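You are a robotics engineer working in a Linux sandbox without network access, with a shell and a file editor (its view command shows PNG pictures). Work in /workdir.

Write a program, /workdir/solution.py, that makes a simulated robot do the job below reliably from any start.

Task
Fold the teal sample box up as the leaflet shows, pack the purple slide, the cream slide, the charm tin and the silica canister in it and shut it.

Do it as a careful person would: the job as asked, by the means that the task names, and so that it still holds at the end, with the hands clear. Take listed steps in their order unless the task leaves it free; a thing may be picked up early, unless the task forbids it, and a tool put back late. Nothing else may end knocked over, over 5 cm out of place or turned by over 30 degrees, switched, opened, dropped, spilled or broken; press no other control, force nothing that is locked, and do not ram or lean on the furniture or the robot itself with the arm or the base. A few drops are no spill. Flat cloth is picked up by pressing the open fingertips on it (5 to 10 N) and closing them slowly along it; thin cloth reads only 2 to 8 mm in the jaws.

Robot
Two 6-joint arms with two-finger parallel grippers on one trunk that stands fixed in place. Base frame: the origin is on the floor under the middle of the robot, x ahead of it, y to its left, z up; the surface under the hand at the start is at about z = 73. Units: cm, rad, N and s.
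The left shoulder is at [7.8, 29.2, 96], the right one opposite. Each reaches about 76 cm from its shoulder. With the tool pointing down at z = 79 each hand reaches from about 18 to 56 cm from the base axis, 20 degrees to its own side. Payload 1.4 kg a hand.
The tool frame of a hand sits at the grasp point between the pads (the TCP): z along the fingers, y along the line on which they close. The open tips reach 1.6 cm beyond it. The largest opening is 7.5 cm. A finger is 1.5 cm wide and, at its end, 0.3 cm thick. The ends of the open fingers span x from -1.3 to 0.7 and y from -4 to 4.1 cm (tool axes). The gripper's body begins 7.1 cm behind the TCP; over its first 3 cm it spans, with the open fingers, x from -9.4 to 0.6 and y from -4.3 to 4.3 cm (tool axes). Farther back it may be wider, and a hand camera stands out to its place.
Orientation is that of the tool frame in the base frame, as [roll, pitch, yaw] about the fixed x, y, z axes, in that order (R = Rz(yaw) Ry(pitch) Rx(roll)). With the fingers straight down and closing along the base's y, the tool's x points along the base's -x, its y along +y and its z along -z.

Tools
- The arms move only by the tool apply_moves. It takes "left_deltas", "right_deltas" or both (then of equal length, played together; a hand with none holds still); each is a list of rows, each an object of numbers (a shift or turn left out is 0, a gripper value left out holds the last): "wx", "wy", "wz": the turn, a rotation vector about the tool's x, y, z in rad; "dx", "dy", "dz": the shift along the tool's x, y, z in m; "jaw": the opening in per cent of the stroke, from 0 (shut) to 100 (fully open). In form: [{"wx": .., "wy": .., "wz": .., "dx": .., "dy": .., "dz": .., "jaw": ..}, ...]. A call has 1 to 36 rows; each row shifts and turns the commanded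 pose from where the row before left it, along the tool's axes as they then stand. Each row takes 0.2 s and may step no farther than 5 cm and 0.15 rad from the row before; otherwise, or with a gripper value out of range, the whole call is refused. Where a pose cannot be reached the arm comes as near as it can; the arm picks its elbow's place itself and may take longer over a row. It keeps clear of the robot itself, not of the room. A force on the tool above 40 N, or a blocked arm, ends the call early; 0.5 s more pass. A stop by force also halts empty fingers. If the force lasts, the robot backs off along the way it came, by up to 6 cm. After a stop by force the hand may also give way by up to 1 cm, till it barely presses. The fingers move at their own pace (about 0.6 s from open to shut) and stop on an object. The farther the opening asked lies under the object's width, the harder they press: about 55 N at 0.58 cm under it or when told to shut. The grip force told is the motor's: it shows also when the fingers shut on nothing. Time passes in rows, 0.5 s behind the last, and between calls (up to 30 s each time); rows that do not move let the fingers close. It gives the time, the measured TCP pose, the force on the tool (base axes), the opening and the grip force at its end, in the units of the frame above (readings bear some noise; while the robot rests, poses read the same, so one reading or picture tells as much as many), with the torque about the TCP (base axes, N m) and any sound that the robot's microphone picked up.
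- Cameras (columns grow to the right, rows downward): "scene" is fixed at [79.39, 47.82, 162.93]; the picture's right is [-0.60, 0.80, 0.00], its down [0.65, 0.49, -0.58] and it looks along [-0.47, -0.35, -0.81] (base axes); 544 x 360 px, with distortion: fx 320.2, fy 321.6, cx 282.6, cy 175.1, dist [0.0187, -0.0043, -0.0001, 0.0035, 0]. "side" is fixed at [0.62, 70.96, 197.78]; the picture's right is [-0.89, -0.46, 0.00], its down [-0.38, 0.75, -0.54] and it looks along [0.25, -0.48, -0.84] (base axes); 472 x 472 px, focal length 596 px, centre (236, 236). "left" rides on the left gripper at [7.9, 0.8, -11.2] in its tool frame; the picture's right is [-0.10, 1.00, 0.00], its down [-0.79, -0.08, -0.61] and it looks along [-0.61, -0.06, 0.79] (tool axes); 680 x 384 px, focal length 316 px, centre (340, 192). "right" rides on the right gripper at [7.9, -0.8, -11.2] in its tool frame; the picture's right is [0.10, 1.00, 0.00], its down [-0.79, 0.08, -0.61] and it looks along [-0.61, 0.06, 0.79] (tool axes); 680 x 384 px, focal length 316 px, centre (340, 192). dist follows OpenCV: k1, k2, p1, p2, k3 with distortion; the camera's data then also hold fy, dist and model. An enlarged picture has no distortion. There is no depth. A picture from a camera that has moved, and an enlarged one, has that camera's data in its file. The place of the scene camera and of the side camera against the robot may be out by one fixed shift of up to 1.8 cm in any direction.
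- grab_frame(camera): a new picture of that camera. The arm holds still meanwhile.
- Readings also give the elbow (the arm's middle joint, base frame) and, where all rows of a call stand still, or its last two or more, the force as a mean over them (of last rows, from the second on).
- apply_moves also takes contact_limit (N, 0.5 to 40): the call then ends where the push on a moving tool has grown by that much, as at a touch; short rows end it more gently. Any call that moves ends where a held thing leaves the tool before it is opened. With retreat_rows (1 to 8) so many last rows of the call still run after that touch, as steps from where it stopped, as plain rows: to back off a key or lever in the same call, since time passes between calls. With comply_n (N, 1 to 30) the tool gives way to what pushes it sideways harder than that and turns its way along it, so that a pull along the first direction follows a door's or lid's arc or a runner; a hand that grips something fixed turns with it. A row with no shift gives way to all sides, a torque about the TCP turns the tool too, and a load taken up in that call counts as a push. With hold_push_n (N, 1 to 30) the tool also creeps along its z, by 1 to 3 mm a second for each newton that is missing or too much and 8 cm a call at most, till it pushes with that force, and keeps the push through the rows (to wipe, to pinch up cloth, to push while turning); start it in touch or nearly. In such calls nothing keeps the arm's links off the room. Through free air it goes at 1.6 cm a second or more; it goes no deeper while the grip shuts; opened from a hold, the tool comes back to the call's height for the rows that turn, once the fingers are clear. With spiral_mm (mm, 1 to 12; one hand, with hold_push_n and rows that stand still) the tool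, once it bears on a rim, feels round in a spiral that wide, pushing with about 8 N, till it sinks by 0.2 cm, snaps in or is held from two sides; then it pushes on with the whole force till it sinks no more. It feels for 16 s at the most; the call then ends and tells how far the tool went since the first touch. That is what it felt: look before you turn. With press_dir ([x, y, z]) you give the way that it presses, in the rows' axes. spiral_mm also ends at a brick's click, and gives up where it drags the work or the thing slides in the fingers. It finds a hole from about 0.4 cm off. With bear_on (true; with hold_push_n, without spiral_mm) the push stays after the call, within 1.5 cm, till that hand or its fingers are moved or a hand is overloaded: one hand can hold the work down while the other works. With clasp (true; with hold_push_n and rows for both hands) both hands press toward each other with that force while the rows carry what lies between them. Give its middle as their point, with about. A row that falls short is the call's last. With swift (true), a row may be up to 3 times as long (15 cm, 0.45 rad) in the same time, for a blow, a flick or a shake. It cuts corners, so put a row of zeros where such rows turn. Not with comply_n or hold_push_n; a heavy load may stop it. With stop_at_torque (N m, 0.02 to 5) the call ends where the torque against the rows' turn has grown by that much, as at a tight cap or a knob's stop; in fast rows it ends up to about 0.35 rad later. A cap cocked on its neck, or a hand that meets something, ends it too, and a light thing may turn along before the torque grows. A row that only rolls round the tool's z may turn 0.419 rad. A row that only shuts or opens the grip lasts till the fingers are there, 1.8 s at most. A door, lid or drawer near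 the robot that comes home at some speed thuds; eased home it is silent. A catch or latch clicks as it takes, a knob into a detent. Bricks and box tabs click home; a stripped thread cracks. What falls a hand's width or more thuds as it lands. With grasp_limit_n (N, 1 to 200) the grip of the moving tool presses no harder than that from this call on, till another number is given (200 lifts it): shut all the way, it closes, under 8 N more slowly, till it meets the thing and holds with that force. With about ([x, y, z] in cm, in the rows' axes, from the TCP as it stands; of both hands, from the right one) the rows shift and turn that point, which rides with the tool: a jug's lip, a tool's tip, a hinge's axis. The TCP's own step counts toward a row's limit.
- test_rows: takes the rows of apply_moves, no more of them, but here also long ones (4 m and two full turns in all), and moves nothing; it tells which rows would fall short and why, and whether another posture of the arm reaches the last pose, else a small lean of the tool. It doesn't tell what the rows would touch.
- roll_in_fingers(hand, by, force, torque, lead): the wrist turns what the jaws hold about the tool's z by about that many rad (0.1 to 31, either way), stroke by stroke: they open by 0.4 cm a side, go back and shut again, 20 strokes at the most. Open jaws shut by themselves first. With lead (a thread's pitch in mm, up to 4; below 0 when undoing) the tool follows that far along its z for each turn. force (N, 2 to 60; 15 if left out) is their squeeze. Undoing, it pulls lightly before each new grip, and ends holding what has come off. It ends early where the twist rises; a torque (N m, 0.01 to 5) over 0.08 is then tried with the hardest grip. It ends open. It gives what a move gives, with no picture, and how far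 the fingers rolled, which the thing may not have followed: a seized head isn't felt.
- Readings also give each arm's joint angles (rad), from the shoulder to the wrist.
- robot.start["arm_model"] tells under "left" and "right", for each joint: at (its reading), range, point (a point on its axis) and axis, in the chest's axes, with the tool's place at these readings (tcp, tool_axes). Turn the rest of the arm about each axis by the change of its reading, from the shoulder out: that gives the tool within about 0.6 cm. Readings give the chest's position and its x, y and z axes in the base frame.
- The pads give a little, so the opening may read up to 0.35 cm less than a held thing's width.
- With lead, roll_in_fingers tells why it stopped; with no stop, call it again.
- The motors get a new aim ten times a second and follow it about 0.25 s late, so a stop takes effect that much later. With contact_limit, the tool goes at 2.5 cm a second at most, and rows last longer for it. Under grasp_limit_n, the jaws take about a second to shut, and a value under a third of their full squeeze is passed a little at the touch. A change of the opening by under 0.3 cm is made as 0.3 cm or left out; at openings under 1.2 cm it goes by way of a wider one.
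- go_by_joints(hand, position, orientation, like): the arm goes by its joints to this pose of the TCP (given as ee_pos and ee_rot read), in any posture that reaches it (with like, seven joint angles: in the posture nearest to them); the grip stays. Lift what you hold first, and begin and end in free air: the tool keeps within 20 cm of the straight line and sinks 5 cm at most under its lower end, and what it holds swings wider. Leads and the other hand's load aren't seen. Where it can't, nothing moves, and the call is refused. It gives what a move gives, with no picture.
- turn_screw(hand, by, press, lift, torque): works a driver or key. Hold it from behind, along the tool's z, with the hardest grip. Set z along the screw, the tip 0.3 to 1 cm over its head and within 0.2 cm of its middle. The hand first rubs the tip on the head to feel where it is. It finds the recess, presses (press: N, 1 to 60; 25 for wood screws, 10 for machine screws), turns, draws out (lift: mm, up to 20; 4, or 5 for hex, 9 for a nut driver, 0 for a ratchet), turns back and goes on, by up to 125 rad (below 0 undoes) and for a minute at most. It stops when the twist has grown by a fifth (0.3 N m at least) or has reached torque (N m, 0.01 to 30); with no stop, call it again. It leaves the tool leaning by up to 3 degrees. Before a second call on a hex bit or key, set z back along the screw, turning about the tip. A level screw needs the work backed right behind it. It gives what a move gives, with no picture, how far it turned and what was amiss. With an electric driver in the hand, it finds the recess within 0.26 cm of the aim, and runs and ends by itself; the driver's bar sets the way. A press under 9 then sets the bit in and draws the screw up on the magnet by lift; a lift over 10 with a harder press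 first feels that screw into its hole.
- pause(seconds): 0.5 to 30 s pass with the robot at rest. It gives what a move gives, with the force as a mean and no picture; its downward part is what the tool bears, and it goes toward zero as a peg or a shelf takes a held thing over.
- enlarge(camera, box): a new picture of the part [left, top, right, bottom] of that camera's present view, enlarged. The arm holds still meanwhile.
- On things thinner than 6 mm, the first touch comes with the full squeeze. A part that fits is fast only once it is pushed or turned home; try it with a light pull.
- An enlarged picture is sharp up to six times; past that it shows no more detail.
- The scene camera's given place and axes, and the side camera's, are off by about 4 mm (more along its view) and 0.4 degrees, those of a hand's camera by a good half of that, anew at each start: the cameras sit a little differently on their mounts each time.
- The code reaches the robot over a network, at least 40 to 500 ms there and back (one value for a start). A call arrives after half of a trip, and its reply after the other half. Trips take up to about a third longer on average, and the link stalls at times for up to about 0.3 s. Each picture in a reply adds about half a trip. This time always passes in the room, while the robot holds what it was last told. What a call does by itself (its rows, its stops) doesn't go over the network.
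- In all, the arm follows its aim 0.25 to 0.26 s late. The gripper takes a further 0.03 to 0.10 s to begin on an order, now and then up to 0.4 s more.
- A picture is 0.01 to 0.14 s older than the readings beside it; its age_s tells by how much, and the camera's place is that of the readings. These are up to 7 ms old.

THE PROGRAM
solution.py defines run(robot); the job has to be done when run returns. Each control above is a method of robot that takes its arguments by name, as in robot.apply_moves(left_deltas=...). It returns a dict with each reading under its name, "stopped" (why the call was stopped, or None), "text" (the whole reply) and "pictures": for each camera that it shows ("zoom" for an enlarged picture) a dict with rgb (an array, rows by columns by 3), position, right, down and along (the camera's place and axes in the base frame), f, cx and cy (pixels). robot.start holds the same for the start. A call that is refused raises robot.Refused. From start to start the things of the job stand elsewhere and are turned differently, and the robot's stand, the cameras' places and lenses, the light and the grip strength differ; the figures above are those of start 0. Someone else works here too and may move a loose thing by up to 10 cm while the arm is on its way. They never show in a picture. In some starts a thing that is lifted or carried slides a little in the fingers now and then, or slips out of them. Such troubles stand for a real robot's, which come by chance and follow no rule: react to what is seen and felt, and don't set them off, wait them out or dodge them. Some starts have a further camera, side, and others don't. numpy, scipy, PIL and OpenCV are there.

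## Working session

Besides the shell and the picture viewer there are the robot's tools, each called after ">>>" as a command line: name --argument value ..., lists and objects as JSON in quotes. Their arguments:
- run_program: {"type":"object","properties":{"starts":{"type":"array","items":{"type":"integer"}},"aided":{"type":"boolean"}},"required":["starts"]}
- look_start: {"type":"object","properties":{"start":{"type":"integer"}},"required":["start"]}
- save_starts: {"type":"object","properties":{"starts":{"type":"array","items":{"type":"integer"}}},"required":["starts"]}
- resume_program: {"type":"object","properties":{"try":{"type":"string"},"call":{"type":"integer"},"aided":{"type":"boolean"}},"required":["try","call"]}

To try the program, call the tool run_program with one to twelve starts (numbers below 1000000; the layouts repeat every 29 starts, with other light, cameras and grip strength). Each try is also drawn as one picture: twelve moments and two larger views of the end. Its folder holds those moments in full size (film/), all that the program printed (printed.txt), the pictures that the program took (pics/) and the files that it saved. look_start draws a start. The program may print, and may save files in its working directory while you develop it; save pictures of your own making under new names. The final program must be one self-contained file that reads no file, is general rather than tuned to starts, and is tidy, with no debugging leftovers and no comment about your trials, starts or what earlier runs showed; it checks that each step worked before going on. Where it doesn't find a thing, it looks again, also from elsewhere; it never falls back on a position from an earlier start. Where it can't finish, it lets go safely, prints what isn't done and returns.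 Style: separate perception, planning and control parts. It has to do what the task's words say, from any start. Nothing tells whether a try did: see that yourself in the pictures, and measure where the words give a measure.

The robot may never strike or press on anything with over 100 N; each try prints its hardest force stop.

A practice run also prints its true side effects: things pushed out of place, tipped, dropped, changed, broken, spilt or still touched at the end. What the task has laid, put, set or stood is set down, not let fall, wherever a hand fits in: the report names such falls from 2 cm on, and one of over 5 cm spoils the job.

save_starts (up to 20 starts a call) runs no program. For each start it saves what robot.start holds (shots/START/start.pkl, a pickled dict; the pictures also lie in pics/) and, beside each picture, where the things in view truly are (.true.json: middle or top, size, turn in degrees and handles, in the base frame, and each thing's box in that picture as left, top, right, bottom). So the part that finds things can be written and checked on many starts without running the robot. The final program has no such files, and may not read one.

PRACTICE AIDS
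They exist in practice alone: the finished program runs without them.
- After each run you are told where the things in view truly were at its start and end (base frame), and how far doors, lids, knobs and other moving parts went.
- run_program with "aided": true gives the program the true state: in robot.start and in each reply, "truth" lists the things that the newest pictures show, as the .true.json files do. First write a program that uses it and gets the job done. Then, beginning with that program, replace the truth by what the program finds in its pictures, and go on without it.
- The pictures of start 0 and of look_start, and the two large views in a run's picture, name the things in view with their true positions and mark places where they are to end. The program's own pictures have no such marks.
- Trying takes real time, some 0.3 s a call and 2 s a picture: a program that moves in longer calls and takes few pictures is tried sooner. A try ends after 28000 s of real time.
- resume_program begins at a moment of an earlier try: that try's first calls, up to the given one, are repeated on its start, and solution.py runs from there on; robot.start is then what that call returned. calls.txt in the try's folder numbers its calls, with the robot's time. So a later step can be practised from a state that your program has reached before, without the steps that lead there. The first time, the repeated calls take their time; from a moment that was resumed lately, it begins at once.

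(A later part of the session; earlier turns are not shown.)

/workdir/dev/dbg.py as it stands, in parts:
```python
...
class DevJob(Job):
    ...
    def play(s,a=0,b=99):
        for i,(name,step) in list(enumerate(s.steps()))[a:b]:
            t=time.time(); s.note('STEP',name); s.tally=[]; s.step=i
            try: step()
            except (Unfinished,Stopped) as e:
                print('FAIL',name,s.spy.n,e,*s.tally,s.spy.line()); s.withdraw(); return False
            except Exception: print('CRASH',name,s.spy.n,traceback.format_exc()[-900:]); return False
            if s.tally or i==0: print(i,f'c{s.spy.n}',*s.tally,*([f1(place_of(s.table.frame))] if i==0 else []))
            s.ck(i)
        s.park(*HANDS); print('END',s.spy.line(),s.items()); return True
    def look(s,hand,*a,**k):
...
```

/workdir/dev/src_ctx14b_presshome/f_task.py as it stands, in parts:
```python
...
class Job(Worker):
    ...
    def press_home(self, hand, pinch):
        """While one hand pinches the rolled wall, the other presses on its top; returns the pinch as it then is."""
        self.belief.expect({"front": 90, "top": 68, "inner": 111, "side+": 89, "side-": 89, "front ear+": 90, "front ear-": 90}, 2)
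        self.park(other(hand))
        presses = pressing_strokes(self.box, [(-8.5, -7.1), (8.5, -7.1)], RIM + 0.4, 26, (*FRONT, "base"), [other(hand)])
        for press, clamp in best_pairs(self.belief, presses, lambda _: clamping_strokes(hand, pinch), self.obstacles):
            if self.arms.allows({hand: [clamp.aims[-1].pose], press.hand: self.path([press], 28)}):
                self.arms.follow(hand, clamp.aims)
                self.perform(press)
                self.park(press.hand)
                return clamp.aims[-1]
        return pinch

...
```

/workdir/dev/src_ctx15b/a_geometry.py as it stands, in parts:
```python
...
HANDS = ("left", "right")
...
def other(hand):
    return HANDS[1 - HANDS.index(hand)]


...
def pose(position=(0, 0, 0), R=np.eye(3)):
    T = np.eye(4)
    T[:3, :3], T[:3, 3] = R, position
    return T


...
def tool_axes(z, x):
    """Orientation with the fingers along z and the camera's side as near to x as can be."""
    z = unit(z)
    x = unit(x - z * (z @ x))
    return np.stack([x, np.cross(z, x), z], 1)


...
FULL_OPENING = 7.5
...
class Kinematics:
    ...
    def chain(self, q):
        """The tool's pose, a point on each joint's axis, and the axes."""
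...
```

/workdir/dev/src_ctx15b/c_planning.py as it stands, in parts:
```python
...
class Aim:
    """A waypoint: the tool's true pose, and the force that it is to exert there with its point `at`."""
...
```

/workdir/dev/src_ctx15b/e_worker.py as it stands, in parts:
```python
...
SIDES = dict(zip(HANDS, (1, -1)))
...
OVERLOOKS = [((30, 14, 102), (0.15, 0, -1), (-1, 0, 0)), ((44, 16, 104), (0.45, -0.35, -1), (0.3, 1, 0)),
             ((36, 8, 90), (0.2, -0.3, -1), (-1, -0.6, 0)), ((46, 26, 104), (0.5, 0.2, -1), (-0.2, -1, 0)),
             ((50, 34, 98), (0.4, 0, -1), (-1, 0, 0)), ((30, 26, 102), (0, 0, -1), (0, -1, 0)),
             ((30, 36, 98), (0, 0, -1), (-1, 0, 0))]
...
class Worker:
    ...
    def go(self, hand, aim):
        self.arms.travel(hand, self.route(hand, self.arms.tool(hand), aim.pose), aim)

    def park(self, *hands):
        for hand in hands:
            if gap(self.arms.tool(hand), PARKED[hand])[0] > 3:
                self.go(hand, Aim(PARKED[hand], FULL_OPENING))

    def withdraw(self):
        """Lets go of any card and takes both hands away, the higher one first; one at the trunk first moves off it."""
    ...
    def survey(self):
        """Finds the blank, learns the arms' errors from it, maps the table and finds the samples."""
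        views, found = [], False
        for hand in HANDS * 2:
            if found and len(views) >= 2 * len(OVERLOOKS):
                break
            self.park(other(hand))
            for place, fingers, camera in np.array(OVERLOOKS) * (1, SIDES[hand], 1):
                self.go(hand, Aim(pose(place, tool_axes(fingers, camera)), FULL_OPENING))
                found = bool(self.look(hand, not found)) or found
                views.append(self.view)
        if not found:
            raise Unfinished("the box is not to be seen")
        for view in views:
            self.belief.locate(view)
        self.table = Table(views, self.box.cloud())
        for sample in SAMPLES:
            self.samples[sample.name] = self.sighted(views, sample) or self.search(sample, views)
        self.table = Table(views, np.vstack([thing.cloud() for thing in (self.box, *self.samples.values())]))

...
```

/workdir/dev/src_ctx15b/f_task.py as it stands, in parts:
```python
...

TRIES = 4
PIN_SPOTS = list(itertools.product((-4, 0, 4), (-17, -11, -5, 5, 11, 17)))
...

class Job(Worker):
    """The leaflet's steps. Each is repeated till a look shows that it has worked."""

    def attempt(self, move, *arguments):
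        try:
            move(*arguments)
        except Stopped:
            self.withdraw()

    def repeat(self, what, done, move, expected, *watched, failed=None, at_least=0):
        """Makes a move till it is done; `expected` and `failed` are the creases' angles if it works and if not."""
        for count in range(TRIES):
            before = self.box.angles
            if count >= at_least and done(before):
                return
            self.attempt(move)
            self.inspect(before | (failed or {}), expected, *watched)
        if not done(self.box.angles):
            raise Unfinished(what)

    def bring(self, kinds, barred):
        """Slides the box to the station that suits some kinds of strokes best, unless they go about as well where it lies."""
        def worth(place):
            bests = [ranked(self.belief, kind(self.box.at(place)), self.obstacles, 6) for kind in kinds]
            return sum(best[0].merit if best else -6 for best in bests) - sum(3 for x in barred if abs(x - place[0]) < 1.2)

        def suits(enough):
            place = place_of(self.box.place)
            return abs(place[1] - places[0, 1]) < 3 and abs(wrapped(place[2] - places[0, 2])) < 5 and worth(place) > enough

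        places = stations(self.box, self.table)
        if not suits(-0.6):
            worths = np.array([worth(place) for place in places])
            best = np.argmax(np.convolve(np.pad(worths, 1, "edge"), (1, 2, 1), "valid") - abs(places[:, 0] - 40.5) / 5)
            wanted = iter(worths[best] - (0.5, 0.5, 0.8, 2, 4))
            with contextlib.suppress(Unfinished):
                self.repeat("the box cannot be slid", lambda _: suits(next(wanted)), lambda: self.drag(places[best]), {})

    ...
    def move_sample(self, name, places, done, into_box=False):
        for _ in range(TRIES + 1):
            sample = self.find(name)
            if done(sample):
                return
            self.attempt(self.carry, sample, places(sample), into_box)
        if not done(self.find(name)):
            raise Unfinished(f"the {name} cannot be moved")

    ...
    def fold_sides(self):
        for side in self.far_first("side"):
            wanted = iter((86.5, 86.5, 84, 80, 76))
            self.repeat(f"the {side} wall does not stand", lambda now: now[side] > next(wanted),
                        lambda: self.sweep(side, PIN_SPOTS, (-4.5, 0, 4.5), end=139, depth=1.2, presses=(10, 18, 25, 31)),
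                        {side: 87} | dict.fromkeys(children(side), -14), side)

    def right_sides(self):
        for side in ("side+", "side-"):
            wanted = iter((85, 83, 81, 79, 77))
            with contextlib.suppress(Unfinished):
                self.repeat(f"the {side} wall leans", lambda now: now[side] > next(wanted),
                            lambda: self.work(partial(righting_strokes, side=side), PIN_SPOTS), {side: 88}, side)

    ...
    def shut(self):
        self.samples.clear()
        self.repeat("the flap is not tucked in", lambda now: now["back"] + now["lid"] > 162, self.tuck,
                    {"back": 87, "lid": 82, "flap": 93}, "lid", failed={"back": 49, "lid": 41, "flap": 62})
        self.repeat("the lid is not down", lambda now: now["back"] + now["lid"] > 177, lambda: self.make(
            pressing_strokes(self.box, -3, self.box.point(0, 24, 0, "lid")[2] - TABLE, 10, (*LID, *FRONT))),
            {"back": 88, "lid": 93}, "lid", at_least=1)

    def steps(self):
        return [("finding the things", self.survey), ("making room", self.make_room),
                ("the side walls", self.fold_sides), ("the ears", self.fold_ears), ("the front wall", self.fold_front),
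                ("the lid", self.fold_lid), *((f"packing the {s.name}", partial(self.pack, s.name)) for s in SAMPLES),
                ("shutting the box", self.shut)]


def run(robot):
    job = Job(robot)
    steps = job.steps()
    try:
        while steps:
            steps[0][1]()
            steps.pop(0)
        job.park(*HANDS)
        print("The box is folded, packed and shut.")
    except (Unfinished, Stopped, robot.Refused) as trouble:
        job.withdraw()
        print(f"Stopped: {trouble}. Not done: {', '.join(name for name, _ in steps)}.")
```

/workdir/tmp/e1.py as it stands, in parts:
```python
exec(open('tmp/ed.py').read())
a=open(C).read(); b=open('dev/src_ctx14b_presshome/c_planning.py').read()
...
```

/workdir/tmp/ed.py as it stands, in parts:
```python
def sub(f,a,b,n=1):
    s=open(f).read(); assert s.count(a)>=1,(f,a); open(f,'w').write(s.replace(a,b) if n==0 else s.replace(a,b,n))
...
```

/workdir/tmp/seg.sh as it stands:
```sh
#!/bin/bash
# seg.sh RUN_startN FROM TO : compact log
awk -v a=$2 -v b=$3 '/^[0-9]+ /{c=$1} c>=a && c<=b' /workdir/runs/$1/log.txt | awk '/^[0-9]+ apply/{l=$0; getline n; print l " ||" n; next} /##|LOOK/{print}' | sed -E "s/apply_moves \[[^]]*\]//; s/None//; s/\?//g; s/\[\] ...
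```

```bash
cd /workdir; W=420 tmp/seg.sh 117_start23 1 17 | cut -c1-420; for r in 117_start25 117_start26; do echo == $r; for c in $(grep -E "^[0-9]+ apply.*(blocked|40 N)" runs/$r/log.txt | cut -d' ' -f1); do tmp/seg.sh $r $((c-5)) $c; done; done;  tmp/seg.sh 117_start28 470 535 | grep -E "SIGHT|CARRY|GRASP|HELD|stopped" | cut -c1-120
```

```text
1 [43.0 -4.1 168.0] || l gap 0.0 0d F[0.1 -0.1 -0.0] w7.49 | r gap 0.2 0d F[2.3 -0.6 0.8] w7.49
2 [43.0 -4.1 168.0] || l gap 0.2 0d F[1.6 -1.6 1.4] w7.49 | r gap 0.2 0d F[1.7 -0.5 0.4] w7.49
3 LOOK left 0.99 n162 err[1.8 2.1 2.0] 
4 [43.0 -4.1 168.0] || l gap 0.1 0d F[0.5 -0.8 0.7] w7.49 | r gap 0.2 0d F[0.9 -0.4 0.1] w7.49
5 LOOK left 1.00 n207 err[1.8 1.4 0.5] 
6 [43.0 -4.1 168.0] || l gap 0.3 0d F[-0.5 0.9 0.4] w7.49 | r gap 0.2 0d F[1.1 -0.5 0.5] w7.49
7 LOOK left 0.92 n147 err[1.7 1.0 -0.0] 
8 [43.0 -4.1 168.0] || l gap 0.4 0d F[0.2 -0.2 -1.1] w7.49 | r gap 0.2 0d F[1.2 -0.4 0.1] w7.49
9 LOOK left -1.00 n0 err[1.7 1.0 -0.0] 
10 [43.0 -4.1 168.0] || l gap 0.3 0d F[-3.1 -0.7 -1.6] w7.49 | r gap 0.2 0d F[1.1 -0.6 0.1] w7.49
11 LOOK left 1.00 n54 err[1.6 1.3 0.3] 
12 ['left hand out of reach, approached as far as the arm can: row 19 (row 19: joint 4 at its end (1 is at the shoulder); short by 0.5 cm and 0.035 rad)'] [43.0 -4.1 168.0] || l gap 0.6 2d F[0.4 0.1 0.3] w7.49 | r gap 0.1 0d F[1.1 -0.5 1.0] w7.49
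13 [43.0 -4.1 168.0] || l gap 0.0 0d F[0.7 0.4 0.5] w7.49 | r gap 0.0 0d F[0.9 -0.4 0.1] w7.49
14 [43.0 -4.1 168.0] || l gap 0.0 0d F[0.9 0.5 0.6] w7.49 | r gap 0.0 0d F[0.6 -0.4 0.1] w7.49
15 [43.0 -4.1 168.0] || l gap 0.4 0d F[-0.2 -0.4 0.5] w7.49 | r gap 0.0 0d F[1.1 -0.4 0.1] w7.49
16 [43.0 -4.1 168.0] || l gap 0.4 0d F[0.0 -0.7 0.5] w7.49 | r gap 0.0 0d F[1.0 -0.6 0.3] w7.49
17 [43.0 -4.1 168.0] || l gap 0.4 0d F[0.0 -0.4 0.5] w7.49 | r gap 0.0 0d F[1.1 -0.6 0.3] w7.49
== 117_start25
60 BEGIN left m=0.00 p=[-13.5 -5.0 1.7] z=[0.03 0.00 -1.00] x=[0.00 -1.00 -0.00]
61 [36.9 7.2 -178.0] || l gap 0.3 0d F[-1.8 0.9 1.4] w7.49 | r gap 0.3 0d F[1.0 0.0 0.5] w7.49
62 LOOK left 0.80 n70 err[-0.1 0.0 -0.8] 
63 [36.9 7.2 -178.0] || l gap 8.5 7d F[-0.3 -1.0 25.2] w7.49 | r gap 0.3 0d F[0.5 -0.4 0.4] w7.49
64 [36.9 7.2 -178.0] s-=18 || l gap 8.5 11d F[1.9 0.1 24.2] w7.25 | r gap 0.3 0d F[0.5 -0.1 0.8] w7.49
65 stopped in row 2 (left hand) 40 N [36.8 7.2 -178.0] s-=2 || l gap 10.0 5d F[2.1 -1.0 0.2] w6.86 | r gap 0.3 0d F[0.5 0.6 -0.3] w7.49
65 STOPPED stopped in row 2 (left hand) 40 N
== 117_start26
91 BEGIN left m=0.00 p=[-13.5 -5.1 1.7] z=[0.03 -0.00 -1.00] x=[-0.00 -1.00 -0.00]
92 [35.2 7.5 -178.0] || l gap 0.5 1d F[-2.2 1.2 0.5] w7.49 | r gap 0.2 0d F[0.3 0.2 0.0] w7.43
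93 LOOK left 0.88 n61 err[0.5 -0.5 -0.3] 
94 [35.2 7.5 -178.0] || l gap 8.5 6d F[-3.7 -0.3 26.0] w7.49 | r gap 0.2 0d F[0.4 -0.5 -0.8] w7.43
95 [35.4 7.5 -178.0] s-=17 || l gap 8.4 10d F[1.9 -1.3 25.3] w7.05 | r gap 0.2 0d F[0.6 -0.3 -0.3] w7.43
96 stopped in row 2 (left hand) 40 N [35.2 7.5 -178.0] s-=2 || l gap 9.8 6d F[1.4 -1.1 -0.4] w6.65 | r gap 0.3 0d F[-0.1 -0.1 -0.6] w7.43
96 STOPPED stopped in row 2 (left hand) 40 N
470 HELD True 3.45
475 SIGHT purple slide [50.7 30.0 124.5] [49.7 31.5 75.2 124.0 0.0]
478 SIGHT purple slide [50.7 30.0 124.5] [49.7 31.5 75.2 124.0 0.0]
478 CARRY purple slide [50.7 30.0 124.5] True
481 SIGHT purple slide [47.6 38.8 75.2 124.0 0.0]
484 SIGHT purple slide [47.6 38.8 75.2 124.0 0.0]
487 SIGHT purple slide [47.6 38.8 75.2 124.0 0.0]
490 SIGHT purple slide [47.6 38.8 75.2 124.0 0.0]
493 SIGHT purple slide [47.6 38.8 75.2 124.0 0.0]
496 SIGHT purple slide [48.8 37.2 120.8] [47.6 38.8 75.2 124.0 0.0]
496 CARRY purple slide [48.8 37.2 120.8] True
499 SIGHT purple slide [48.6 37.5 124.8] [47.6 38.8 75.2 124.0 0.0]
499 GRASP left m=-0.10 p=[47.1 36.5 74.7] z=[0.00 0.00 -1.00] x=[-0.82 -0.57 0.00]
502 HELD True 3.65
508 SIGHT purple slide [44.5 9.8 444.8] [44.2 11.5 75.5 86.0 0.0]
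511 SIGHT cream slide [75.2 34.7 446.3] [74.0 36.7 75.2 87.0 0.0]
511 CARRY cream slide [75.2 34.7 446.3] True
514 GRASP left m=-3.07 p=[70.3 35.0 74.7] z=[0.67 -0.04 -0.74] x=[-0.74 0.05 -0.67]
517 HELD True 3.57
523 SIGHT cream slide [45.8 3.1 87.0] [45.5 4.8 75.5 87.0 0.0]
523 CARRY cream slide [45.8 3.1 87.0] True
526 SIGHT cream slide [45.6 3.3 448.7] [45.5 4.8 75.5 87.0 0.0]
526 GRASP left m=-0.88 p=[43.5 3.4 74.8] z=[0.34 -0.01 -0.94] x=[-0.94 0.02 -0.34]
529 HELD True 3.6
535 SIGHT cream slide [44.6 3.9 445.1] [44.4 5.6 75.5 86.0 0.0]
```

```bash
cd /workdir && for f in runs/11[5-7]_start*/log.txt; do awk '/STEP/{s=$4" "$5} /heard/{match($0,/heard[^]]*/); print s, substr($0,RSTART,RLENGTH)}' $f; done | sort | uniq -c
python3 - <<'E'
exec(open('tmp/ed.py').read())
sub(W,'''            self.park(other(hand))
            for place, fingers, camera in np.array(OVERLOOKS) * (1, SIDES[hand], 1):
                self.go(hand, Aim(pose(place, tool_axes(fingers, camera)), FULL_OPENING))
''','''            for place, fingers, camera in np.array(OVERLOOKS) * (1, SIDES[hand], 1):
                with contextlib.suppress(Stopped):
                    self.park(other(hand))
                    self.go(hand, Aim(pose(place, tool_axes(fingers, camera)), FULL_OPENING))
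''')
sub(T,'''            steps.pop(0)
        job.park(*HANDS)
        print("The box is folded, packed and shut.")
    except (Unfinished, Stopped, robot.Refused) as trouble:
        job.withdraw()
        print(f"Stopped: {trouble}. Not done: {', '.join(name for name, _ in steps)}.")''','''            steps.pop(0)
        print("The box is folded, packed and shut.")
    except (Unfinished, Stopped, robot.Refused) as trouble:
        print(f"Stopped: {trouble}. Not done: {', '.join(name for name, _ in steps)}.")
    job.withdraw()''')
sub(T,'TRIES = 4','TRIES = 6')
sub(T,'''class Job(Worker):''','''def easing(*values):
    """What is asked for at one try after another; the last value stays."""
    return itertools.chain(values, itertools.repeat(values[-1]))


class Job(Worker):''')
sub(T,'iter(worths[best] - (0.5, 0.5, 0.8, 2, 4))','easing(*worths[best] - (0.5, 0.5, 0.8, 2, 4))')
sub(T,'iter((86.5, 86.5, 84, 80, 76))','easing(86.5, 86.5, 84, 80, 76)')
sub(T,'iter((85, 83, 81, 79, 77))','easing(85, 83, 81, 79, 77)')
sub(T,'range(TRIES + 1)','range(TRIES)')
sub(D,"s.park(*HANDS); print('END'","s.withdraw(); print('END'")
E
grep -n "next(wanted)" src/f_task.py; dev/go.sh
```

```text
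     11 the front heard: click, click'
54:                self.repeat("the box cannot be slid", lambda _: suits(next(wanted)), lambda: self.drag(places[best]), {})
109:            self.repeat(f"the {side} wall does not stand", lambda now: now[side] > next(wanted),
117:                self.repeat(f"the {side} wall leans", lambda now: now[side] > next(wanted),
```

>>> run_program --starts '[139,143,119,120,123,127]' --aided true

```text
start 139: the program ran to its end; ended at 1836 s after 620 calls; force stops 1, the hardest at 40 N; side effects: none; picture: runs/118_start139/film.png
truly, at the start (base frame, cm): teal sample box middle [43.0, -4.1, 73.1], turned 168.0 degrees; purple slide middle [38.1, 27.5, 75.2], turned 36.0 degrees; teal sample box inside top [42.9, -4.3, 73.3], turned 168.0 degrees; cream slide middle [56.9, 30.1, 75.2], turned 48.0 degrees; charm tin middle [42.2, -45.7, 74.1], turned 133.0 degrees; silica canister middle [68.3, -42.7, 74.5], turned 55.0 degrees; teal sample box right front ear middle [31.8, 8.7, 73.1], turned to -0.0 degrees (shut 90.0, open 0.0); teal sample box right side middle [29.7, -1.3, 73.1], turned to -0.0 degrees (shut 90.0, open 0.0); teal sample box lid middle [38.7, -24.4, 73.1], turned to -0.0 degrees (shut 90.0, open 0.0); teal sample box back wall middle [40.8, -14.5, 73.1], turned to -0.0 degrees (shut 90.0, open 0.0); teal sample box right lid wing middle [26.5, -22.2, 73.1], turned to 0.0 degrees (shut 90.0, open 0.0); teal sample box front wall middle [45.2, 6.3, 73.1], turned to -0.0 degrees (shut 90.0, open 0.0); teal sample box wall top middle [45.8, 9.5, 73.1], turned to -0.0 degrees (shut 90.0, open 0.0); teal sample box inner wall middle [46.5, 12.7, 73.1], turned to -0.0 degrees (shut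 90.0, open 0.0); teal sample box right back ear middle [27.6, -11.4, 73.1], turned to 0.0 degrees (shut 90.0, open 0.0); teal sample box lid flap middle [36.8, -33.8, 73.1], turned to -0.0 degrees (shut 90.0, open 0.0)
truly, at the end (base frame, cm): teal sample box middle [41.7, 9.8, 73.1], turned -176.0 degrees; purple slide middle [43.2, 12.2, 75.5], turned 93.0 degrees; teal sample box inside top [41.7, 9.7, 73.3], turned -176.0 degrees; cream slide middle [44.6, 6.0, 75.5], turned 92.0 degrees; charm tin middle [34.6, 10.7, 74.4], turned 72.0 degrees; silica canister middle [68.3, -42.7, 74.5], turned 55.0 degrees; teal sample box lid flap middle [43.6, -15.8, 85.3], turned to 53.9 degrees (shut 90.0, open 0.0); teal sample box right lid wing middle [33.0, -9.2, 81.6], turned to 93.8 degrees (shut 90.0, open 0.0); teal sample box wall top middle [41.2, 17.2, 79.1], turned to 86.9 degrees (shut 90.0, open 0.0); teal sample box right front ear middle [33.5, 16.6, 76.1], turned to 89.6 degrees (shut 90.0, open 0.0); teal sample box front wall middle [41.2, 17.5, 76.1], turned to 89.5 degrees (shut 90.0, open 0.0); teal sample box inner wall middle [41.2, 16.8, 76.2], turned to 92.4 degrees (shut 90.0, open 0.0); teal sample box lid middle [43.1, -9.2, 79.4], turned to -0.8 degrees (shut 90.0, open 0.0); teal sample box right side middle [31.1, 9.1, 76.1], turned to 90.2 degrees (shut 90.0, open 0.0); gift tray middle [50.0, 55.0, 74.1], turned -90.0 degrees; teal sample box left front ear middle [48.9, 17.7, 76.1], turned to 89.6 degrees (shut 90.0, open 0.0)
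truly, parts that move: teal sample box right front ear turns from 90 (shut) to 0 (open) degrees: -0 at the start, -37.7 to 172 on the way, 89.6 at the end; teal sample box right side turns from 90 (shut) to 0 (open) degrees: -0 at the start, -0 to 137.9 on the way, 90.2 at the end; teal sample box lid turns from 90 (shut) to 0 (open) degrees: -0 at the start, -0.8 to 6.9 on the way, -0.8 at the end; teal sample box back wall turns from 90 (shut) to 0 (open) degrees: -0 at the start, -0.2 to 31.2 on the way, 29.1 at the end; teal sample box right lid wing turns from 90 (shut) to 0 (open) degrees: 0 at the start, 0 to 172 on the way, 93.8 at the end; teal sample box front wall turns from 90 (shut) to 0 (open) degrees: -0 at the start, -0.2 to 90.6 on the way, 89.5 at the end; teal sample box wall top turns from 90 (shut) to 0 (open) degrees: -0 at the start, -0.1 to 96.2 on the way, 86.9 at the end; teal sample box inner wall turns from 90 (shut) to 0 (open) degrees: -0 at the start, -0 to 104.3 on the way, 92.4 at the end
0 c37 [18.0 -86.9 -5.0]
1 c75 purp>table crea>table
2 c210 box s-=9 s-=89 box !stopped in row 8 (left hand): the force on the tool passed i s+=14 s+=89x2
3 c299 fe+=97 be+=94 fe-=95 be-=90
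4 c367 inner=8 front=43 front=90 front=90
5 c519 box w-=10 w-=95 box w+=14x2 w+=93 flap=9 flap=53 back=30
6 c536 purp>box
7 c552 crea>box
8 c570 char>box
FAIL packing the silica canister 615 the silica canister cannot be moved sili>box sili>box sili>box sili>box sili>box sili>box [41.7 9.8 -176.0] front=90 top=87 inner=92 back=29? lid=-1? flap=54 s+=90 s-=90? fe+=90 fe-=90 be+=94? be-=89? w+=94? w-=94

start 143: the program ran to its end; ended at 1741 s after 548 calls; force stops 0; side effects: none; picture: runs/118_start143/film.png
truly, at the start (base frame, cm): teal sample box middle [45.6, -2.6, 73.1], turned 176.0 degrees; purple slide middle [38.6, 28.1, 75.2], turned 3.0 degrees; teal sample box inside top [45.6, -2.8, 73.3], turned 176.0 degrees; cream slide middle [67.1, 30.6, 75.2], turned -107.0 degrees; charm tin middle [48.2, -53.2, 74.1], turned -51.0 degrees; silica canister middle [49.1, -45.8, 74.5], turned 2.0 degrees; teal sample box right front ear middle [32.8, 8.6, 73.1], turned to -0.0 degrees (shut 90.0, open 0.0); teal sample box right side middle [32.0, -1.6, 73.1], turned to 0.0 degrees (shut 90.0, open 0.0); teal sample box right back ear middle [31.3, -11.8, 73.1], turned to 0.0 degrees (shut 90.0, open 0.0); teal sample box wall top middle [46.7, 11.2, 73.1], turned to -0.0 degrees (shut 90.0, open 0.0); teal sample box front wall middle [46.4, 8.0, 73.1], turned to -0.0 degrees (shut 90.0, open 0.0); teal sample box right lid wing middle [31.6, -22.7, 73.1], turned to 0.0 degrees (shut 90.0, open 0.0); teal sample box inner wall middle [46.9, 14.5, 73.1], turned to -0.0 degrees (shut 90.0, open 0.0); teal sample box back wall middle [44.8, -13.2, 73.1], turned to -0.0 degrees (shut 90.0, open 0.0); teal sample box lid middle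 [44.0, -23.3, 73.1], turned to -0.0 degrees (shut 90.0, open 0.0); teal sample box lid flap middle [43.3, -32.9, 73.1], turned to -0.0 degrees (shut 90.0, open 0.0)
truly, at the end (base frame, cm): teal sample box middle [43.8, 7.1, 73.1], turned -179.0 degrees; purple slide middle [45.7, 9.5, 75.5], turned -92.0 degrees; teal sample box inside top [43.8, 7.0, 73.3], turned -179.0 degrees; cream slide middle [46.3, 3.3, 75.5], turned -90.0 degrees; charm tin middle [36.4, 9.4, 74.4], turned 40.0 degrees; silica canister middle [36.5, 4.2, 74.8], turned 136.0 degrees; teal sample box right front ear middle [36.0, 14.4, 76.1], turned to 89.6 degrees (shut 90.0, open 0.0); teal sample box wall top middle [43.7, 14.5, 79.1], turned to 84.5 degrees (shut 90.0, open 0.0); teal sample box front wall middle [43.7, 14.8, 76.1], turned to 89.6 degrees (shut 90.0, open 0.0); teal sample box inner wall middle [43.7, 14.1, 76.2], turned to 95.3 degrees (shut 90.0, open 0.0); teal sample box lid flap middle [43.7, 13.7, 76.0], turned to 85.1 degrees (shut 90.0, open 0.0); teal sample box right side middle [33.1, 7.0, 76.1], turned to 89.9 degrees (shut 90.0, open 0.0); teal sample box right lid wing middle [33.8, 6.6, 76.5], turned to 95.0 degrees (shut 90.0, open 0.0); teal sample box left front ear middle [51.4, 14.6, 76.1], turned to 89.6 degrees (shut 90.0, open 0.0); gift tray middle [50.0, 60.0, 74.1], turned -90.0 degrees; teal sample box lid middle [43.8, 6.4, 78.8], turned to 94.2 degrees (shut 90.0, open 0.0)
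truly, parts that move: teal sample box right front ear turns from 90 (shut) to 0 (open) degrees: -0 at the start, -37.3 to 172 on the way, 89.6 at the end; teal sample box right side turns from 90 (shut) to 0 (open) degrees: 0 at the start, 0 to 148.9 on the way, 89.9 at the end; teal sample box right back ear turns from 90 (shut) to 0 (open) degrees: 0 at the start, -37.7 to 172 on the way, 89.5 at the end; teal sample box wall top turns from 90 (shut) to 0 (open) degrees: -0 at the start, -0.1 to 92.7 on the way, 84.5 at the end; teal sample box front wall turns from 90 (shut) to 0 (open) degrees: -0 at the start, -0.2 to 90.8 on the way, 89.6 at the end; teal sample box right lid wing turns from 90 (shut) to 0 (open) degrees: 0 at the start, 0 to 172 on the way, 95 at the end; teal sample box inner wall turns from 90 (shut) to 0 (open) degrees: -0 at the start, -0 to 109.9 on the way, 95.3 at the end; teal sample box back wall turns from 90 (shut) to 0 (open) degrees: -0 at the start, -0.1 to 90.5 on the way, 88 at the end
0 c29 [27.0 -61.2 -0.5]
1 c48 purp>table
2 c171 box s-=8 s-=90 box s+=14 s+=88x2
3 c261 fe+=97 be+=95 fe-=95 be-=94
4 c325 inner=7 front=43 front=90 front=90
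5 c440 w-=8 w-=97 w+=10 w+=95 flap=14 flap=55 back=31
6 c456 purp>box
7 c472 crea>box
8 c489 char>box
9 c506 sili>box
10 c543 lid=85 lid=83
END [43.8 7.1 -179.0] front=90 top=84 inner=95 back=88? lid=94 flap=85 s+=90 s-=90? fe+=90 fe-=90 be+=90? be-=90? w+=95 w-=96? purp[-1.9 -2.4 2.5] crea[-2.4 3.8 2.5] char[7.4 -2.4 1.4] sili[7.3 2.8 1.8]

start 119: the program ran to its end; ended at 1731 s after 577 calls; force stops 0; side effects: none; picture: runs/118_start119/film.png
truly, at the start (base frame, cm): teal sample box middle [34.2, -10.7, 73.1], turned 26.0 degrees; purple slide middle [32.2, 28.2, 75.2], turned 69.0 degrees; teal sample box inside top [34.1, -10.6, 73.3], turned 26.0 degrees; cream slide middle [51.5, 25.4, 75.2], turned -46.0 degrees; charm tin middle [25.0, -33.8, 74.1], turned 148.0 degrees; silica canister middle [42.8, -41.1, 74.5], turned 19.0 degrees; teal sample box left front ear middle [26.4, -25.9, 73.1], turned to -0.0 degrees (shut 90.0, open 0.0); teal sample box lid middle [25.2, 7.9, 73.1], turned to -0.0 degrees (shut 90.0, open 0.0); teal sample box right lid wing middle [36.3, 13.6, 73.1], turned to 0.0 degrees (shut 90.0, open 0.0); teal sample box front wall middle [38.8, -20.3, 73.1], turned to -0.0 degrees (shut 90.0, open 0.0); teal sample box back wall middle [29.6, -1.2, 73.1], turned to -0.0 degrees (shut 90.0, open 0.0); teal sample box wall top middle [40.2, -23.3, 73.1], turned to -0.0 degrees (shut 90.0, open 0.0); teal sample box right back ear middle [42.0, 4.4, 73.1], turned to 0.0 degrees (shut 90.0, open 0.0); teal sample box inner wall middle [41.6, -26.2, 73.1], turned to -0.0 degrees (shut 90.0, open 0.0); teal sample box left side middle [21.9, -16.6, 73.1], turned to 0.0 degrees (shut 90.0, open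 0.0); teal sample box lid flap middle [21.0, 16.6, 73.1], turned to 0.0 degrees (shut 90.0, open 0.0)
truly, at the end (base frame, cm): teal sample box middle [42.5, -7.8, 73.1], turned -1.0 degrees; purple slide middle [45.4, -10.0, 75.5], turned 88.0 degrees; cream slide middle [45.2, -3.6, 75.5], turned -93.0 degrees; charm tin middle [35.3, -9.7, 74.4], turned -154.0 degrees; silica canister middle [35.1, -4.4, 74.8], turned 3.0 degrees; teal sample box left front ear middle [34.6, -15.0, 76.1], turned to 89.6 degrees (shut 90.0, open 0.0); teal sample box wall top middle [42.3, -15.2, 79.1], turned to 81.0 degrees (shut 90.0, open 0.0); teal sample box front wall middle [42.3, -15.5, 76.1], turned to 89.6 degrees (shut 90.0, open 0.0); teal sample box inner wall middle [42.3, -14.8, 76.3], turned to 98.2 degrees (shut 90.0, open 0.0); teal sample box lid flap middle [42.4, -14.3, 75.9], turned to 85.2 degrees (shut 90.0, open 0.0); gift tray middle [40.0, 60.0, 74.1], turned -90.0 degrees; teal sample box left side middle [31.8, -7.6, 76.1], turned to 89.7 degrees (shut 90.0, open 0.0); teal sample box left lid wing middle [32.4, -7.2, 76.5], turned to 92.1 degrees (shut 90.0, open 0.0); teal sample box right front ear middle [50.1, -15.3, 76.1], turned to 89.6 degrees (shut 90.0, open 0.0); teal sample box lid middle [42.5, -7.1, 78.7], turned to 94.6 degrees (shut 90.0, open 0.0); folded teal t-shirt middle [46.3, 59.9, 74.4], turned -91.0 degrees
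truly, parts that move: teal sample box left front ear turns from 90 (shut) to 0 (open) degrees: -0 at the start, -14.4 to 172 on the way, 89.6 at the end; teal sample box lid turns from 90 (shut) to 0 (open) degrees: -0 at the start, -1 to 94.6 on the way, 94.6 at the end; teal sample box right lid wing turns from 90 (shut) to 0 (open) degrees: 0 at the start, 0 to 172 on the way, 94 at the end; teal sample box front wall turns from 90 (shut) to 0 (open) degrees: -0 at the start, -0.2 to 90.8 on the way, 89.6 at the end; teal sample box back wall turns from 90 (shut) to 0 (open) degrees: -0 at the start, -0.5 to 90.5 on the way, 88 at the end; teal sample box wall top turns from 90 (shut) to 0 (open) degrees: -0 at the start, -0.1 to 81.1 on the way, 81 at the end; teal sample box right back ear turns from 90 (shut) to 0 (open) degrees: 0 at the start, -43.5 to 172 on the way, 89.5 at the end; teal sample box inner wall turns from 90 (shut) to 0 (open) degrees: -0 at the start, -0 to 110.1 on the way, 98.2 at the end
0 c29 [18.5 -60.7 -0.5]
1 c63 purp>table crea>table
2 c202 boxx2 s+=10x2 s+=90 box s-=21 s-=87x2
3 c292 fe-=95 be-=94 fe+=94 be+=93
4 c356 inner=7 front=43 front=89 front=89
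5 c469 w+=8 w+=95 w-=10 w-=92 flap=7 flap=55 back=32
6 c486 purp>box
7 c502 crea>box
8 c519 char>box
9 c535 sili>box
10 c572 lid=85 lid=84
END [42.5 -7.8 -1.0] front=90 top=81 inner=98 back=88? lid=95 flap=85 s+=90? s-=90 fe+=90 fe-=90 be+=90? be-=90? w+=94? w-=92 purp[2.9 -2.1 2.5] crea[2.6 4.2 2.5] char[-7.2 -2.0 1.4] sili[-7.5 3.3 1.8]

start 120: the program ran to its end; ended at 1922 s after 578 calls; force stops 0; side effects: none; picture: runs/118_start120/film.png
truly, at the start (base frame, cm): teal sample box middle [41.2, 5.8, 73.1], turned -179.0 degrees; purple slide middle [29.1, 44.7, 75.2], turned -108.0 degrees; teal sample box inside top [41.2, 5.6, 73.3], turned -179.0 degrees; cream slide middle [52.5, 45.4, 75.2], turned 34.0 degrees; charm tin middle [26.9, -25.5, 74.1], turned 13.0 degrees; silica canister middle [43.0, -36.8, 74.5], turned 57.0 degrees; teal sample box right front ear middle [27.5, 15.8, 73.1], turned to -0.0 degrees (shut 90.0, open 0.0); teal sample box right back ear middle [27.8, -4.7, 73.1], turned to 0.0 degrees (shut 90.0, open 0.0); teal sample box right side middle [27.6, 5.6, 73.1], turned to 0.0 degrees (shut 90.0, open 0.0); teal sample box right lid wing middle [29.1, -15.5, 73.1], turned to 0.0 degrees (shut 90.0, open 0.0); teal sample box front wall middle [41.1, 16.4, 73.1], turned to -0.0 degrees (shut 90.0, open 0.0); teal sample box wall top middle [41.0, 19.7, 73.1], turned to -0.0 degrees (shut 90.0, open 0.0); teal sample box inner wall middle [41.0, 22.9, 73.1], turned to -0.0 degrees (shut 90.0, open 0.0); teal sample box back wall middle [41.4, -4.8, 73.1], turned to -0.0 degrees (shut 90.0, open 0.0); teal sample box lid middle [41.5, -14.9, 73.1], turned to -0.0 degrees (shut 90.0, open 0.0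); teal sample box lid flap middle [41.7, -24.6, 73.1], turned to -0.0 degrees (shut 90.0, open 0.0)
truly, at the end (base frame, cm): teal sample box middle [42.9, 7.1, 73.1], turned -179.0 degrees; purple slide middle [44.7, 9.6, 75.5], turned -91.0 degrees; teal sample box inside top [42.9, 6.9, 73.3], turned -179.0 degrees; cream slide middle [44.8, 3.4, 75.5], turned -92.0 degrees; charm tin middle [35.4, 9.0, 74.4], turned -106.0 degrees; silica canister middle [35.4, 4.1, 74.8], turned 148.0 degrees; teal sample box wall top middle [42.8, 14.5, 79.1], turned to 82.6 degrees (shut 90.0, open 0.0); teal sample box right front ear middle [35.1, 14.4, 76.1], turned to 89.6 degrees (shut 90.0, open 0.0); teal sample box front wall middle [42.8, 14.8, 76.1], turned to 89.6 degrees (shut 90.0, open 0.0); teal sample box inner wall middle [42.8, 14.1, 76.2], turned to 97.4 degrees (shut 90.0, open 0.0); teal sample box lid flap middle [42.8, 13.7, 76.0], turned to 84.9 degrees (shut 90.0, open 0.0); teal sample box left front ear middle [50.5, 14.5, 76.1], turned to 89.6 degrees (shut 90.0, open 0.0); teal sample box right side middle [32.2, 7.0, 76.1], turned to 89.6 degrees (shut 90.0, open 0.0); teal sample box right lid wing middle [32.8, 6.6, 76.5], turned to 94.4 degrees (shut 90.0, open 0.0); teal sample box lid middle [42.9, 6.4, 78.8], turned to 94.1 degrees (shut 90.0, open 0.0); teal sample box left lid wing middle [52.8, 6.8, 76.5], turned to 96.0 degrees (shut 90.0, open 0.0)
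truly, parts that move: teal sample box right front ear turns from 90 (shut) to 0 (open) degrees: -0 at the start, -25.9 to 172 on the way, 89.6 at the end; teal sample box right back ear turns from 90 (shut) to 0 (open) degrees: 0 at the start, -26.1 to 172 on the way, 89.8 at the end; teal sample box right side turns from 90 (shut) to 0 (open) degrees: 0 at the start, 0 to 145.1 on the way, 89.6 at the end; teal sample box right lid wing turns from 90 (shut) to 0 (open) degrees: 0 at the start, 0 to 171.7 on the way, 94.4 at the end; teal sample box front wall turns from 90 (shut) to 0 (open) degrees: -0 at the start, -0.2 to 90.6 on the way, 89.6 at the end; teal sample box wall top turns from 90 (shut) to 0 (open) degrees: -0 at the start, -0.1 to 97.6 on the way, 82.6 at the end; teal sample box inner wall turns from 90 (shut) to 0 (open) degrees: -0 at the start, -0 to 109.6 on the way, 97.4 at the end; teal sample box back wall turns from 90 (shut) to 0 (open) degrees: -0 at the start, -0.4 to 90.5 on the way, 88 at the end
0 c29 [18.3 -46.2 1.0]
1 c46 char>table
2 c163 box s-=8 s-=90 box s+=17 s+=87x2
3 c282 fe+=97 be+=94 box fe-=94 be-=93 s+=88
4 c347 inner=6 front=44 front=89 front=89
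5 c470 w-=11 w-=97 box w+=10 w+=94 flap=12 flap=55 back=31
6 c486 purp>box
7 c501 crea>box
8 c518 char>box
9 c535 sili>box
10 c573 lid=84 lid=81
END [42.9 7.1 -179.0] front=90 top=83 inner=97 back=88? lid=94 flap=85 s+=90 s-=90? fe+=90 fe-=90 be+=90? be-=90? w+=94 w-=96 purp[-1.8 -2.5 2.5] crea[-1.8 3.7 2.5] char[7.5 -2.0 1.4] sili[7.6 2.9 1.8]

start 123: the program ran to its end; ended at 1898 s after 631 calls; force stops 0; side effects: none; picture: runs/118_start123/film.png
truly, at the start (base frame, cm): teal sample box middle [51.7, 7.7, 73.1], turned 160.0 degrees; purple slide middle [67.0, 48.1, 75.2], turned -82.0 degrees; teal sample box inside top [51.6, 7.5, 73.3], turned 160.0 degrees; cream slide middle [45.1, 38.8, 75.2], turned 104.0 degrees; charm tin middle [68.0, -30.0, 74.1], turned -22.0 degrees; silica canister middle [55.0, -36.5, 74.5], turned -144.0 degrees; teal sample box right side middle [38.9, 12.2, 73.1], turned to 0.0 degrees (shut 90.0, open 0.0); teal sample box right back ear middle [35.4, 2.6, 73.1], turned to 0.0 degrees (shut 90.0, open 0.0); teal sample box right front ear middle [42.3, 21.9, 73.1], turned to -0.0 degrees (shut 90.0, open 0.0); teal sample box right lid wing middle [32.9, -8.0, 73.1], turned to 0.0 degrees (shut 90.0, open 0.0); teal sample box back wall middle [48.1, -2.3, 73.1], turned to -0.0 degrees (shut 90.0, open 0.0); teal sample box front wall middle [55.2, 17.7, 73.1], turned to -0.0 degrees (shut 90.0, open 0.0); teal sample box lid flap middle [41.5, -20.9, 73.1], turned to -0.0 degrees (shut 90.0, open 0.0); teal sample box wall top middle [56.3, 20.8, 73.1], turned to -0.0 degrees (shut 90.0, open 0.0); teal sample box inner wall middle [57.4, 23.8, 73.1], turned to -0.0 degrees (shut 90.0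, open 0.0); teal sample box lid middle [44.7, -11.8, 73.1], turned to 0.0 degrees (shut 90.0, open 0.0)
truly, at the end (base frame, cm): teal sample box middle [47.4, 8.0, 73.1], turned 174.0 degrees; purple slide middle [49.1, 10.3, 75.5], turned -94.0 degrees; teal sample box inside top [47.3, 7.8, 73.3], turned 174.0 degrees; cream slide middle [49.3, 4.1, 75.5], turned 82.0 degrees; charm tin middle [40.8, 11.1, 75.2], turned -76.0 degrees; silica canister middle [39.4, 5.4, 74.8], turned -56.0 degrees; teal sample box right front ear middle [40.4, 16.1, 76.1], turned to 89.6 degrees (shut 90.0, open 0.0); teal sample box wall top middle [48.1, 15.3, 79.1], turned to 83.0 degrees (shut 90.0, open 0.0); teal sample box front wall middle [48.1, 15.6, 76.1], turned to 89.6 degrees (shut 90.0, open 0.0); teal sample box inner wall middle [48.1, 15.0, 76.2], turned to 97.3 degrees (shut 90.0, open 0.0); teal sample box lid flap middle [48.0, 14.5, 76.0], turned to 84.6 degrees (shut 90.0, open 0.0); teal sample box right side middle [36.7, 9.1, 76.1], turned to 89.6 degrees (shut 90.0, open 0.0); teal sample box right lid wing middle [37.2, 8.6, 76.5], turned to 89.9 degrees (shut 90.0, open 0.0); teal sample box lid middle [47.3, 7.3, 78.8], turned to 94.2 degrees (shut 90.0, open 0.0); teal sample box left front ear middle [55.8, 14.5, 76.1], turned to 89.6 degrees (shut 90.0, open 0.0); teal sample box right back ear middle [38.9, 1.5, 76.1], turned to 89.8 degrees (shut 90.0, open 0.0)
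truly, parts that move: teal sample box right side turns from 90 (shut) to 0 (open) degrees: 0 at the start, 0 to 139.3 on the way, 89.6 at the end; teal sample box right back ear turns from 90 (shut) to 0 (open) degrees: 0 at the start, -11.9 to 172 on the way, 89.8 at the end; teal sample box right front ear turns from 90 (shut) to 0 (open) degrees: -0 at the start, -11.8 to 172 on the way, 89.6 at the end; teal sample box right lid wing turns from 90 (shut) to 0 (open) degrees: 0 at the start, 0 to 170.7 on the way, 89.9 at the end; teal sample box back wall turns from 90 (shut) to 0 (open) degrees: -0 at the start, -0.1 to 90.5 on the way, 88 at the end; teal sample box front wall turns from 90 (shut) to 0 (open) degrees: -0 at the start, -0.1 to 90.9 on the way, 89.6 at the end; teal sample box lid flap turns from 90 (shut) to 0 (open) degrees: -0 at the start, -0 to 103.2 on the way, 84.6 at the end; teal sample box wall top turns from 90 (shut) to 0 (open) degrees: -0 at the start, -0.1 to 83 on the way, 83 at the end
0 c29 [32.8 -45.4 1.0]
1 c46 crea>table
2 c191 boxx2 s-=11x2 s-=88 box s+=15 s+=86x2
3 c281 fe+=95 be+=96 fe-=94 be-=94
4 c346 inner=7 front=43 front=91 front=91
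5 c499 box w-=14 w-=95 box w+=14x2 w+=93 flap=11 flap=54 back=31
6 c529 purp>box purp>box
7 c544 crea>box
8 c571 char>box char>box
9 c589 sili>box
10 c626 lid=86 lid=80
END [47.4 8.0 174.0] front=90 top=83 inner=97 back=88? lid=94 flap=85 s+=90 s-=90? fe+=90 fe-=90 be+=90 be-=90? w+=90 w-=94? purp[-1.5 -2.5 2.5] crea[-2.3 3.7 2.5] char[6.9 -2.4 2.2]t38 sili[7.7 3.4 1.8]

start 127: the program ran to its end; ended at 1827 s after 631 calls; force stops 0; side effects: none; picture: runs/118_start127/film.png
truly, at the start (base frame, cm): teal sample box middle [49.9, 10.1, 73.1], turned 158.0 degrees; purple slide middle [46.6, 49.1, 75.2], turned 26.0 degrees; teal sample box inside top [49.9, 10.0, 73.3], turned 158.0 degrees; cream slide middle [71.4, 46.0, 75.2], turned -132.0 degrees; charm tin middle [66.8, -7.3, 74.1], turned 130.0 degrees; silica canister middle [73.4, -11.3, 74.5], turned -54.0 degrees; teal sample box right side middle [37.3, 15.3, 73.1], turned to -0.0 degrees (shut 90.0, open 0.0); teal sample box right front ear middle [41.2, 24.8, 73.1], turned to -0.0 degrees (shut 90.0, open 0.0); teal sample box right back ear middle [33.5, 5.8, 73.1], turned to 0.0 degrees (shut 90.0, open 0.0); teal sample box front wall middle [54.0, 20.0, 73.1], turned to -0.0 degrees (shut 90.0, open 0.0); teal sample box wall top middle [55.2, 23.0, 73.1], turned to -0.0 degrees (shut 90.0, open 0.0); teal sample box lid flap middle [38.4, -18.0, 73.1], turned to 0.0 degrees (shut 90.0, open 0.0); teal sample box inner wall middle [56.4, 26.0, 73.1], turned to -0.0 degrees (shut 90.0, open 0.0); teal sample box back wall middle [45.9, 0.3, 73.1], turned to -0.0 degrees (shut 90.0, open 0.0); teal sample box right lid wing middle [30.4, -4.7, 73.1], turned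 to 0.0 degrees (shut 90.0, open 0.0); teal sample box left lid wing middle [53.5, -14.1, 73.1], turned to 0.0 degrees (shut 90.0, open 0.0)
truly, at the end (base frame, cm): teal sample box middle [44.8, 7.6, 73.1], turned -177.0 degrees; purple slide middle [46.6, 9.8, 75.5], turned -89.0 degrees; teal sample box inside top [44.8, 7.5, 73.3], turned -177.0 degrees; cream slide middle [46.7, 3.6, 75.5], turned -89.0 degrees; charm tin middle [37.6, 9.2, 74.4], turned -138.0 degrees; silica canister middle [37.6, 4.9, 74.5], turned -110.0 degrees; teal sample box right front ear middle [36.8, 14.6, 76.1], turned to 89.6 degrees (shut 90.0, open 0.0); teal sample box wall top middle [44.5, 15.0, 79.1], turned to 84.1 degrees (shut 90.0, open 0.0); teal sample box front wall middle [44.4, 15.3, 76.1], turned to 89.6 degrees (shut 90.0, open 0.0); teal sample box inner wall middle [44.5, 14.6, 76.2], turned to 95.2 degrees (shut 90.0, open 0.0); teal sample box lid flap middle [44.5, 14.1, 75.9], turned to 85.2 degrees (shut 90.0, open 0.0); teal sample box right side middle [34.1, 7.2, 76.1], turned to 90.0 degrees (shut 90.0, open 0.0); teal sample box right lid wing middle [34.7, 6.7, 76.5], turned to 93.0 degrees (shut 90.0, open 0.0); teal sample box left front ear middle [52.2, 15.3, 76.1], turned to 89.6 degrees (shut 90.0, open 0.0); teal sample box lid middle [44.8, 6.9, 78.7], turned to 94.6 degrees (shut 90.0, open 0.0); teal sample box right back ear middle [37.4, -0.1, 76.1], turned to 89.5 degrees (shut 90.0, open 0.0)
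truly, parts that move: teal sample box right side turns from 90 (shut) to 0 (open) degrees: -0 at the start, -0 to 152.3 on the way, 90 at the end; teal sample box right front ear turns from 90 (shut) to 0 (open) degrees: -0 at the start, -47.2 to 172 on the way, 89.6 at the end; teal sample box right back ear turns from 90 (shut) to 0 (open) degrees: 0 at the start, -47.6 to 172 on the way, 89.5 at the end; teal sample box front wall turns from 90 (shut) to 0 (open) degrees: -0 at the start, -0.3 to 90.6 on the way, 89.6 at the end; teal sample box wall top turns from 90 (shut) to 0 (open) degrees: -0 at the start, -0.1 to 86.8 on the way, 84.1 at the end; teal sample box lid flap turns from 90 (shut) to 0 (open) degrees: 0 at the start, 0 to 104.8 on the way, 85.2 at the end; teal sample box inner wall turns from 90 (shut) to 0 (open) degrees: -0 at the start, -0 to 109.1 on the way, 95.2 at the end; teal sample box back wall turns from 90 (shut) to 0 (open) degrees: -0 at the start, -0.1 to 90.5 on the way, 88 at the end
0 c32 [32.1 -46.3 -0.5]
1 c50 char>table
2 c180 boxx2 s-=8 s-=89 box s+=15 s+=89x2
3 c285 fe+=95 be+=93 box fe-=95 be-=93
4 c372 inner=9 front=44 front=88x2 front=89
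5 c501 w-=13 w-=89 box w+=9 w+=94 flap=10 flap=54 back=32
6 c517 purp>box
7 c553 crea>box (no way) crea>table crea>box
8 c570 char>box
9 c588 sili>box
10 c626 lid=87 lid=84
END [44.8 7.6 -177.0] front=90 top=84 inner=95 back=88? lid=95 flap=85 s+=90 s-=90? fe+=90 fe-=90 be+=90 be-=90? w+=93 w-=89? purp[-1.9 -2.1 2.5] crea[-1.7 4.1 2.5] char[7.1 -2.0 1.4] sili[7.3 2.3 1.5]t90
```

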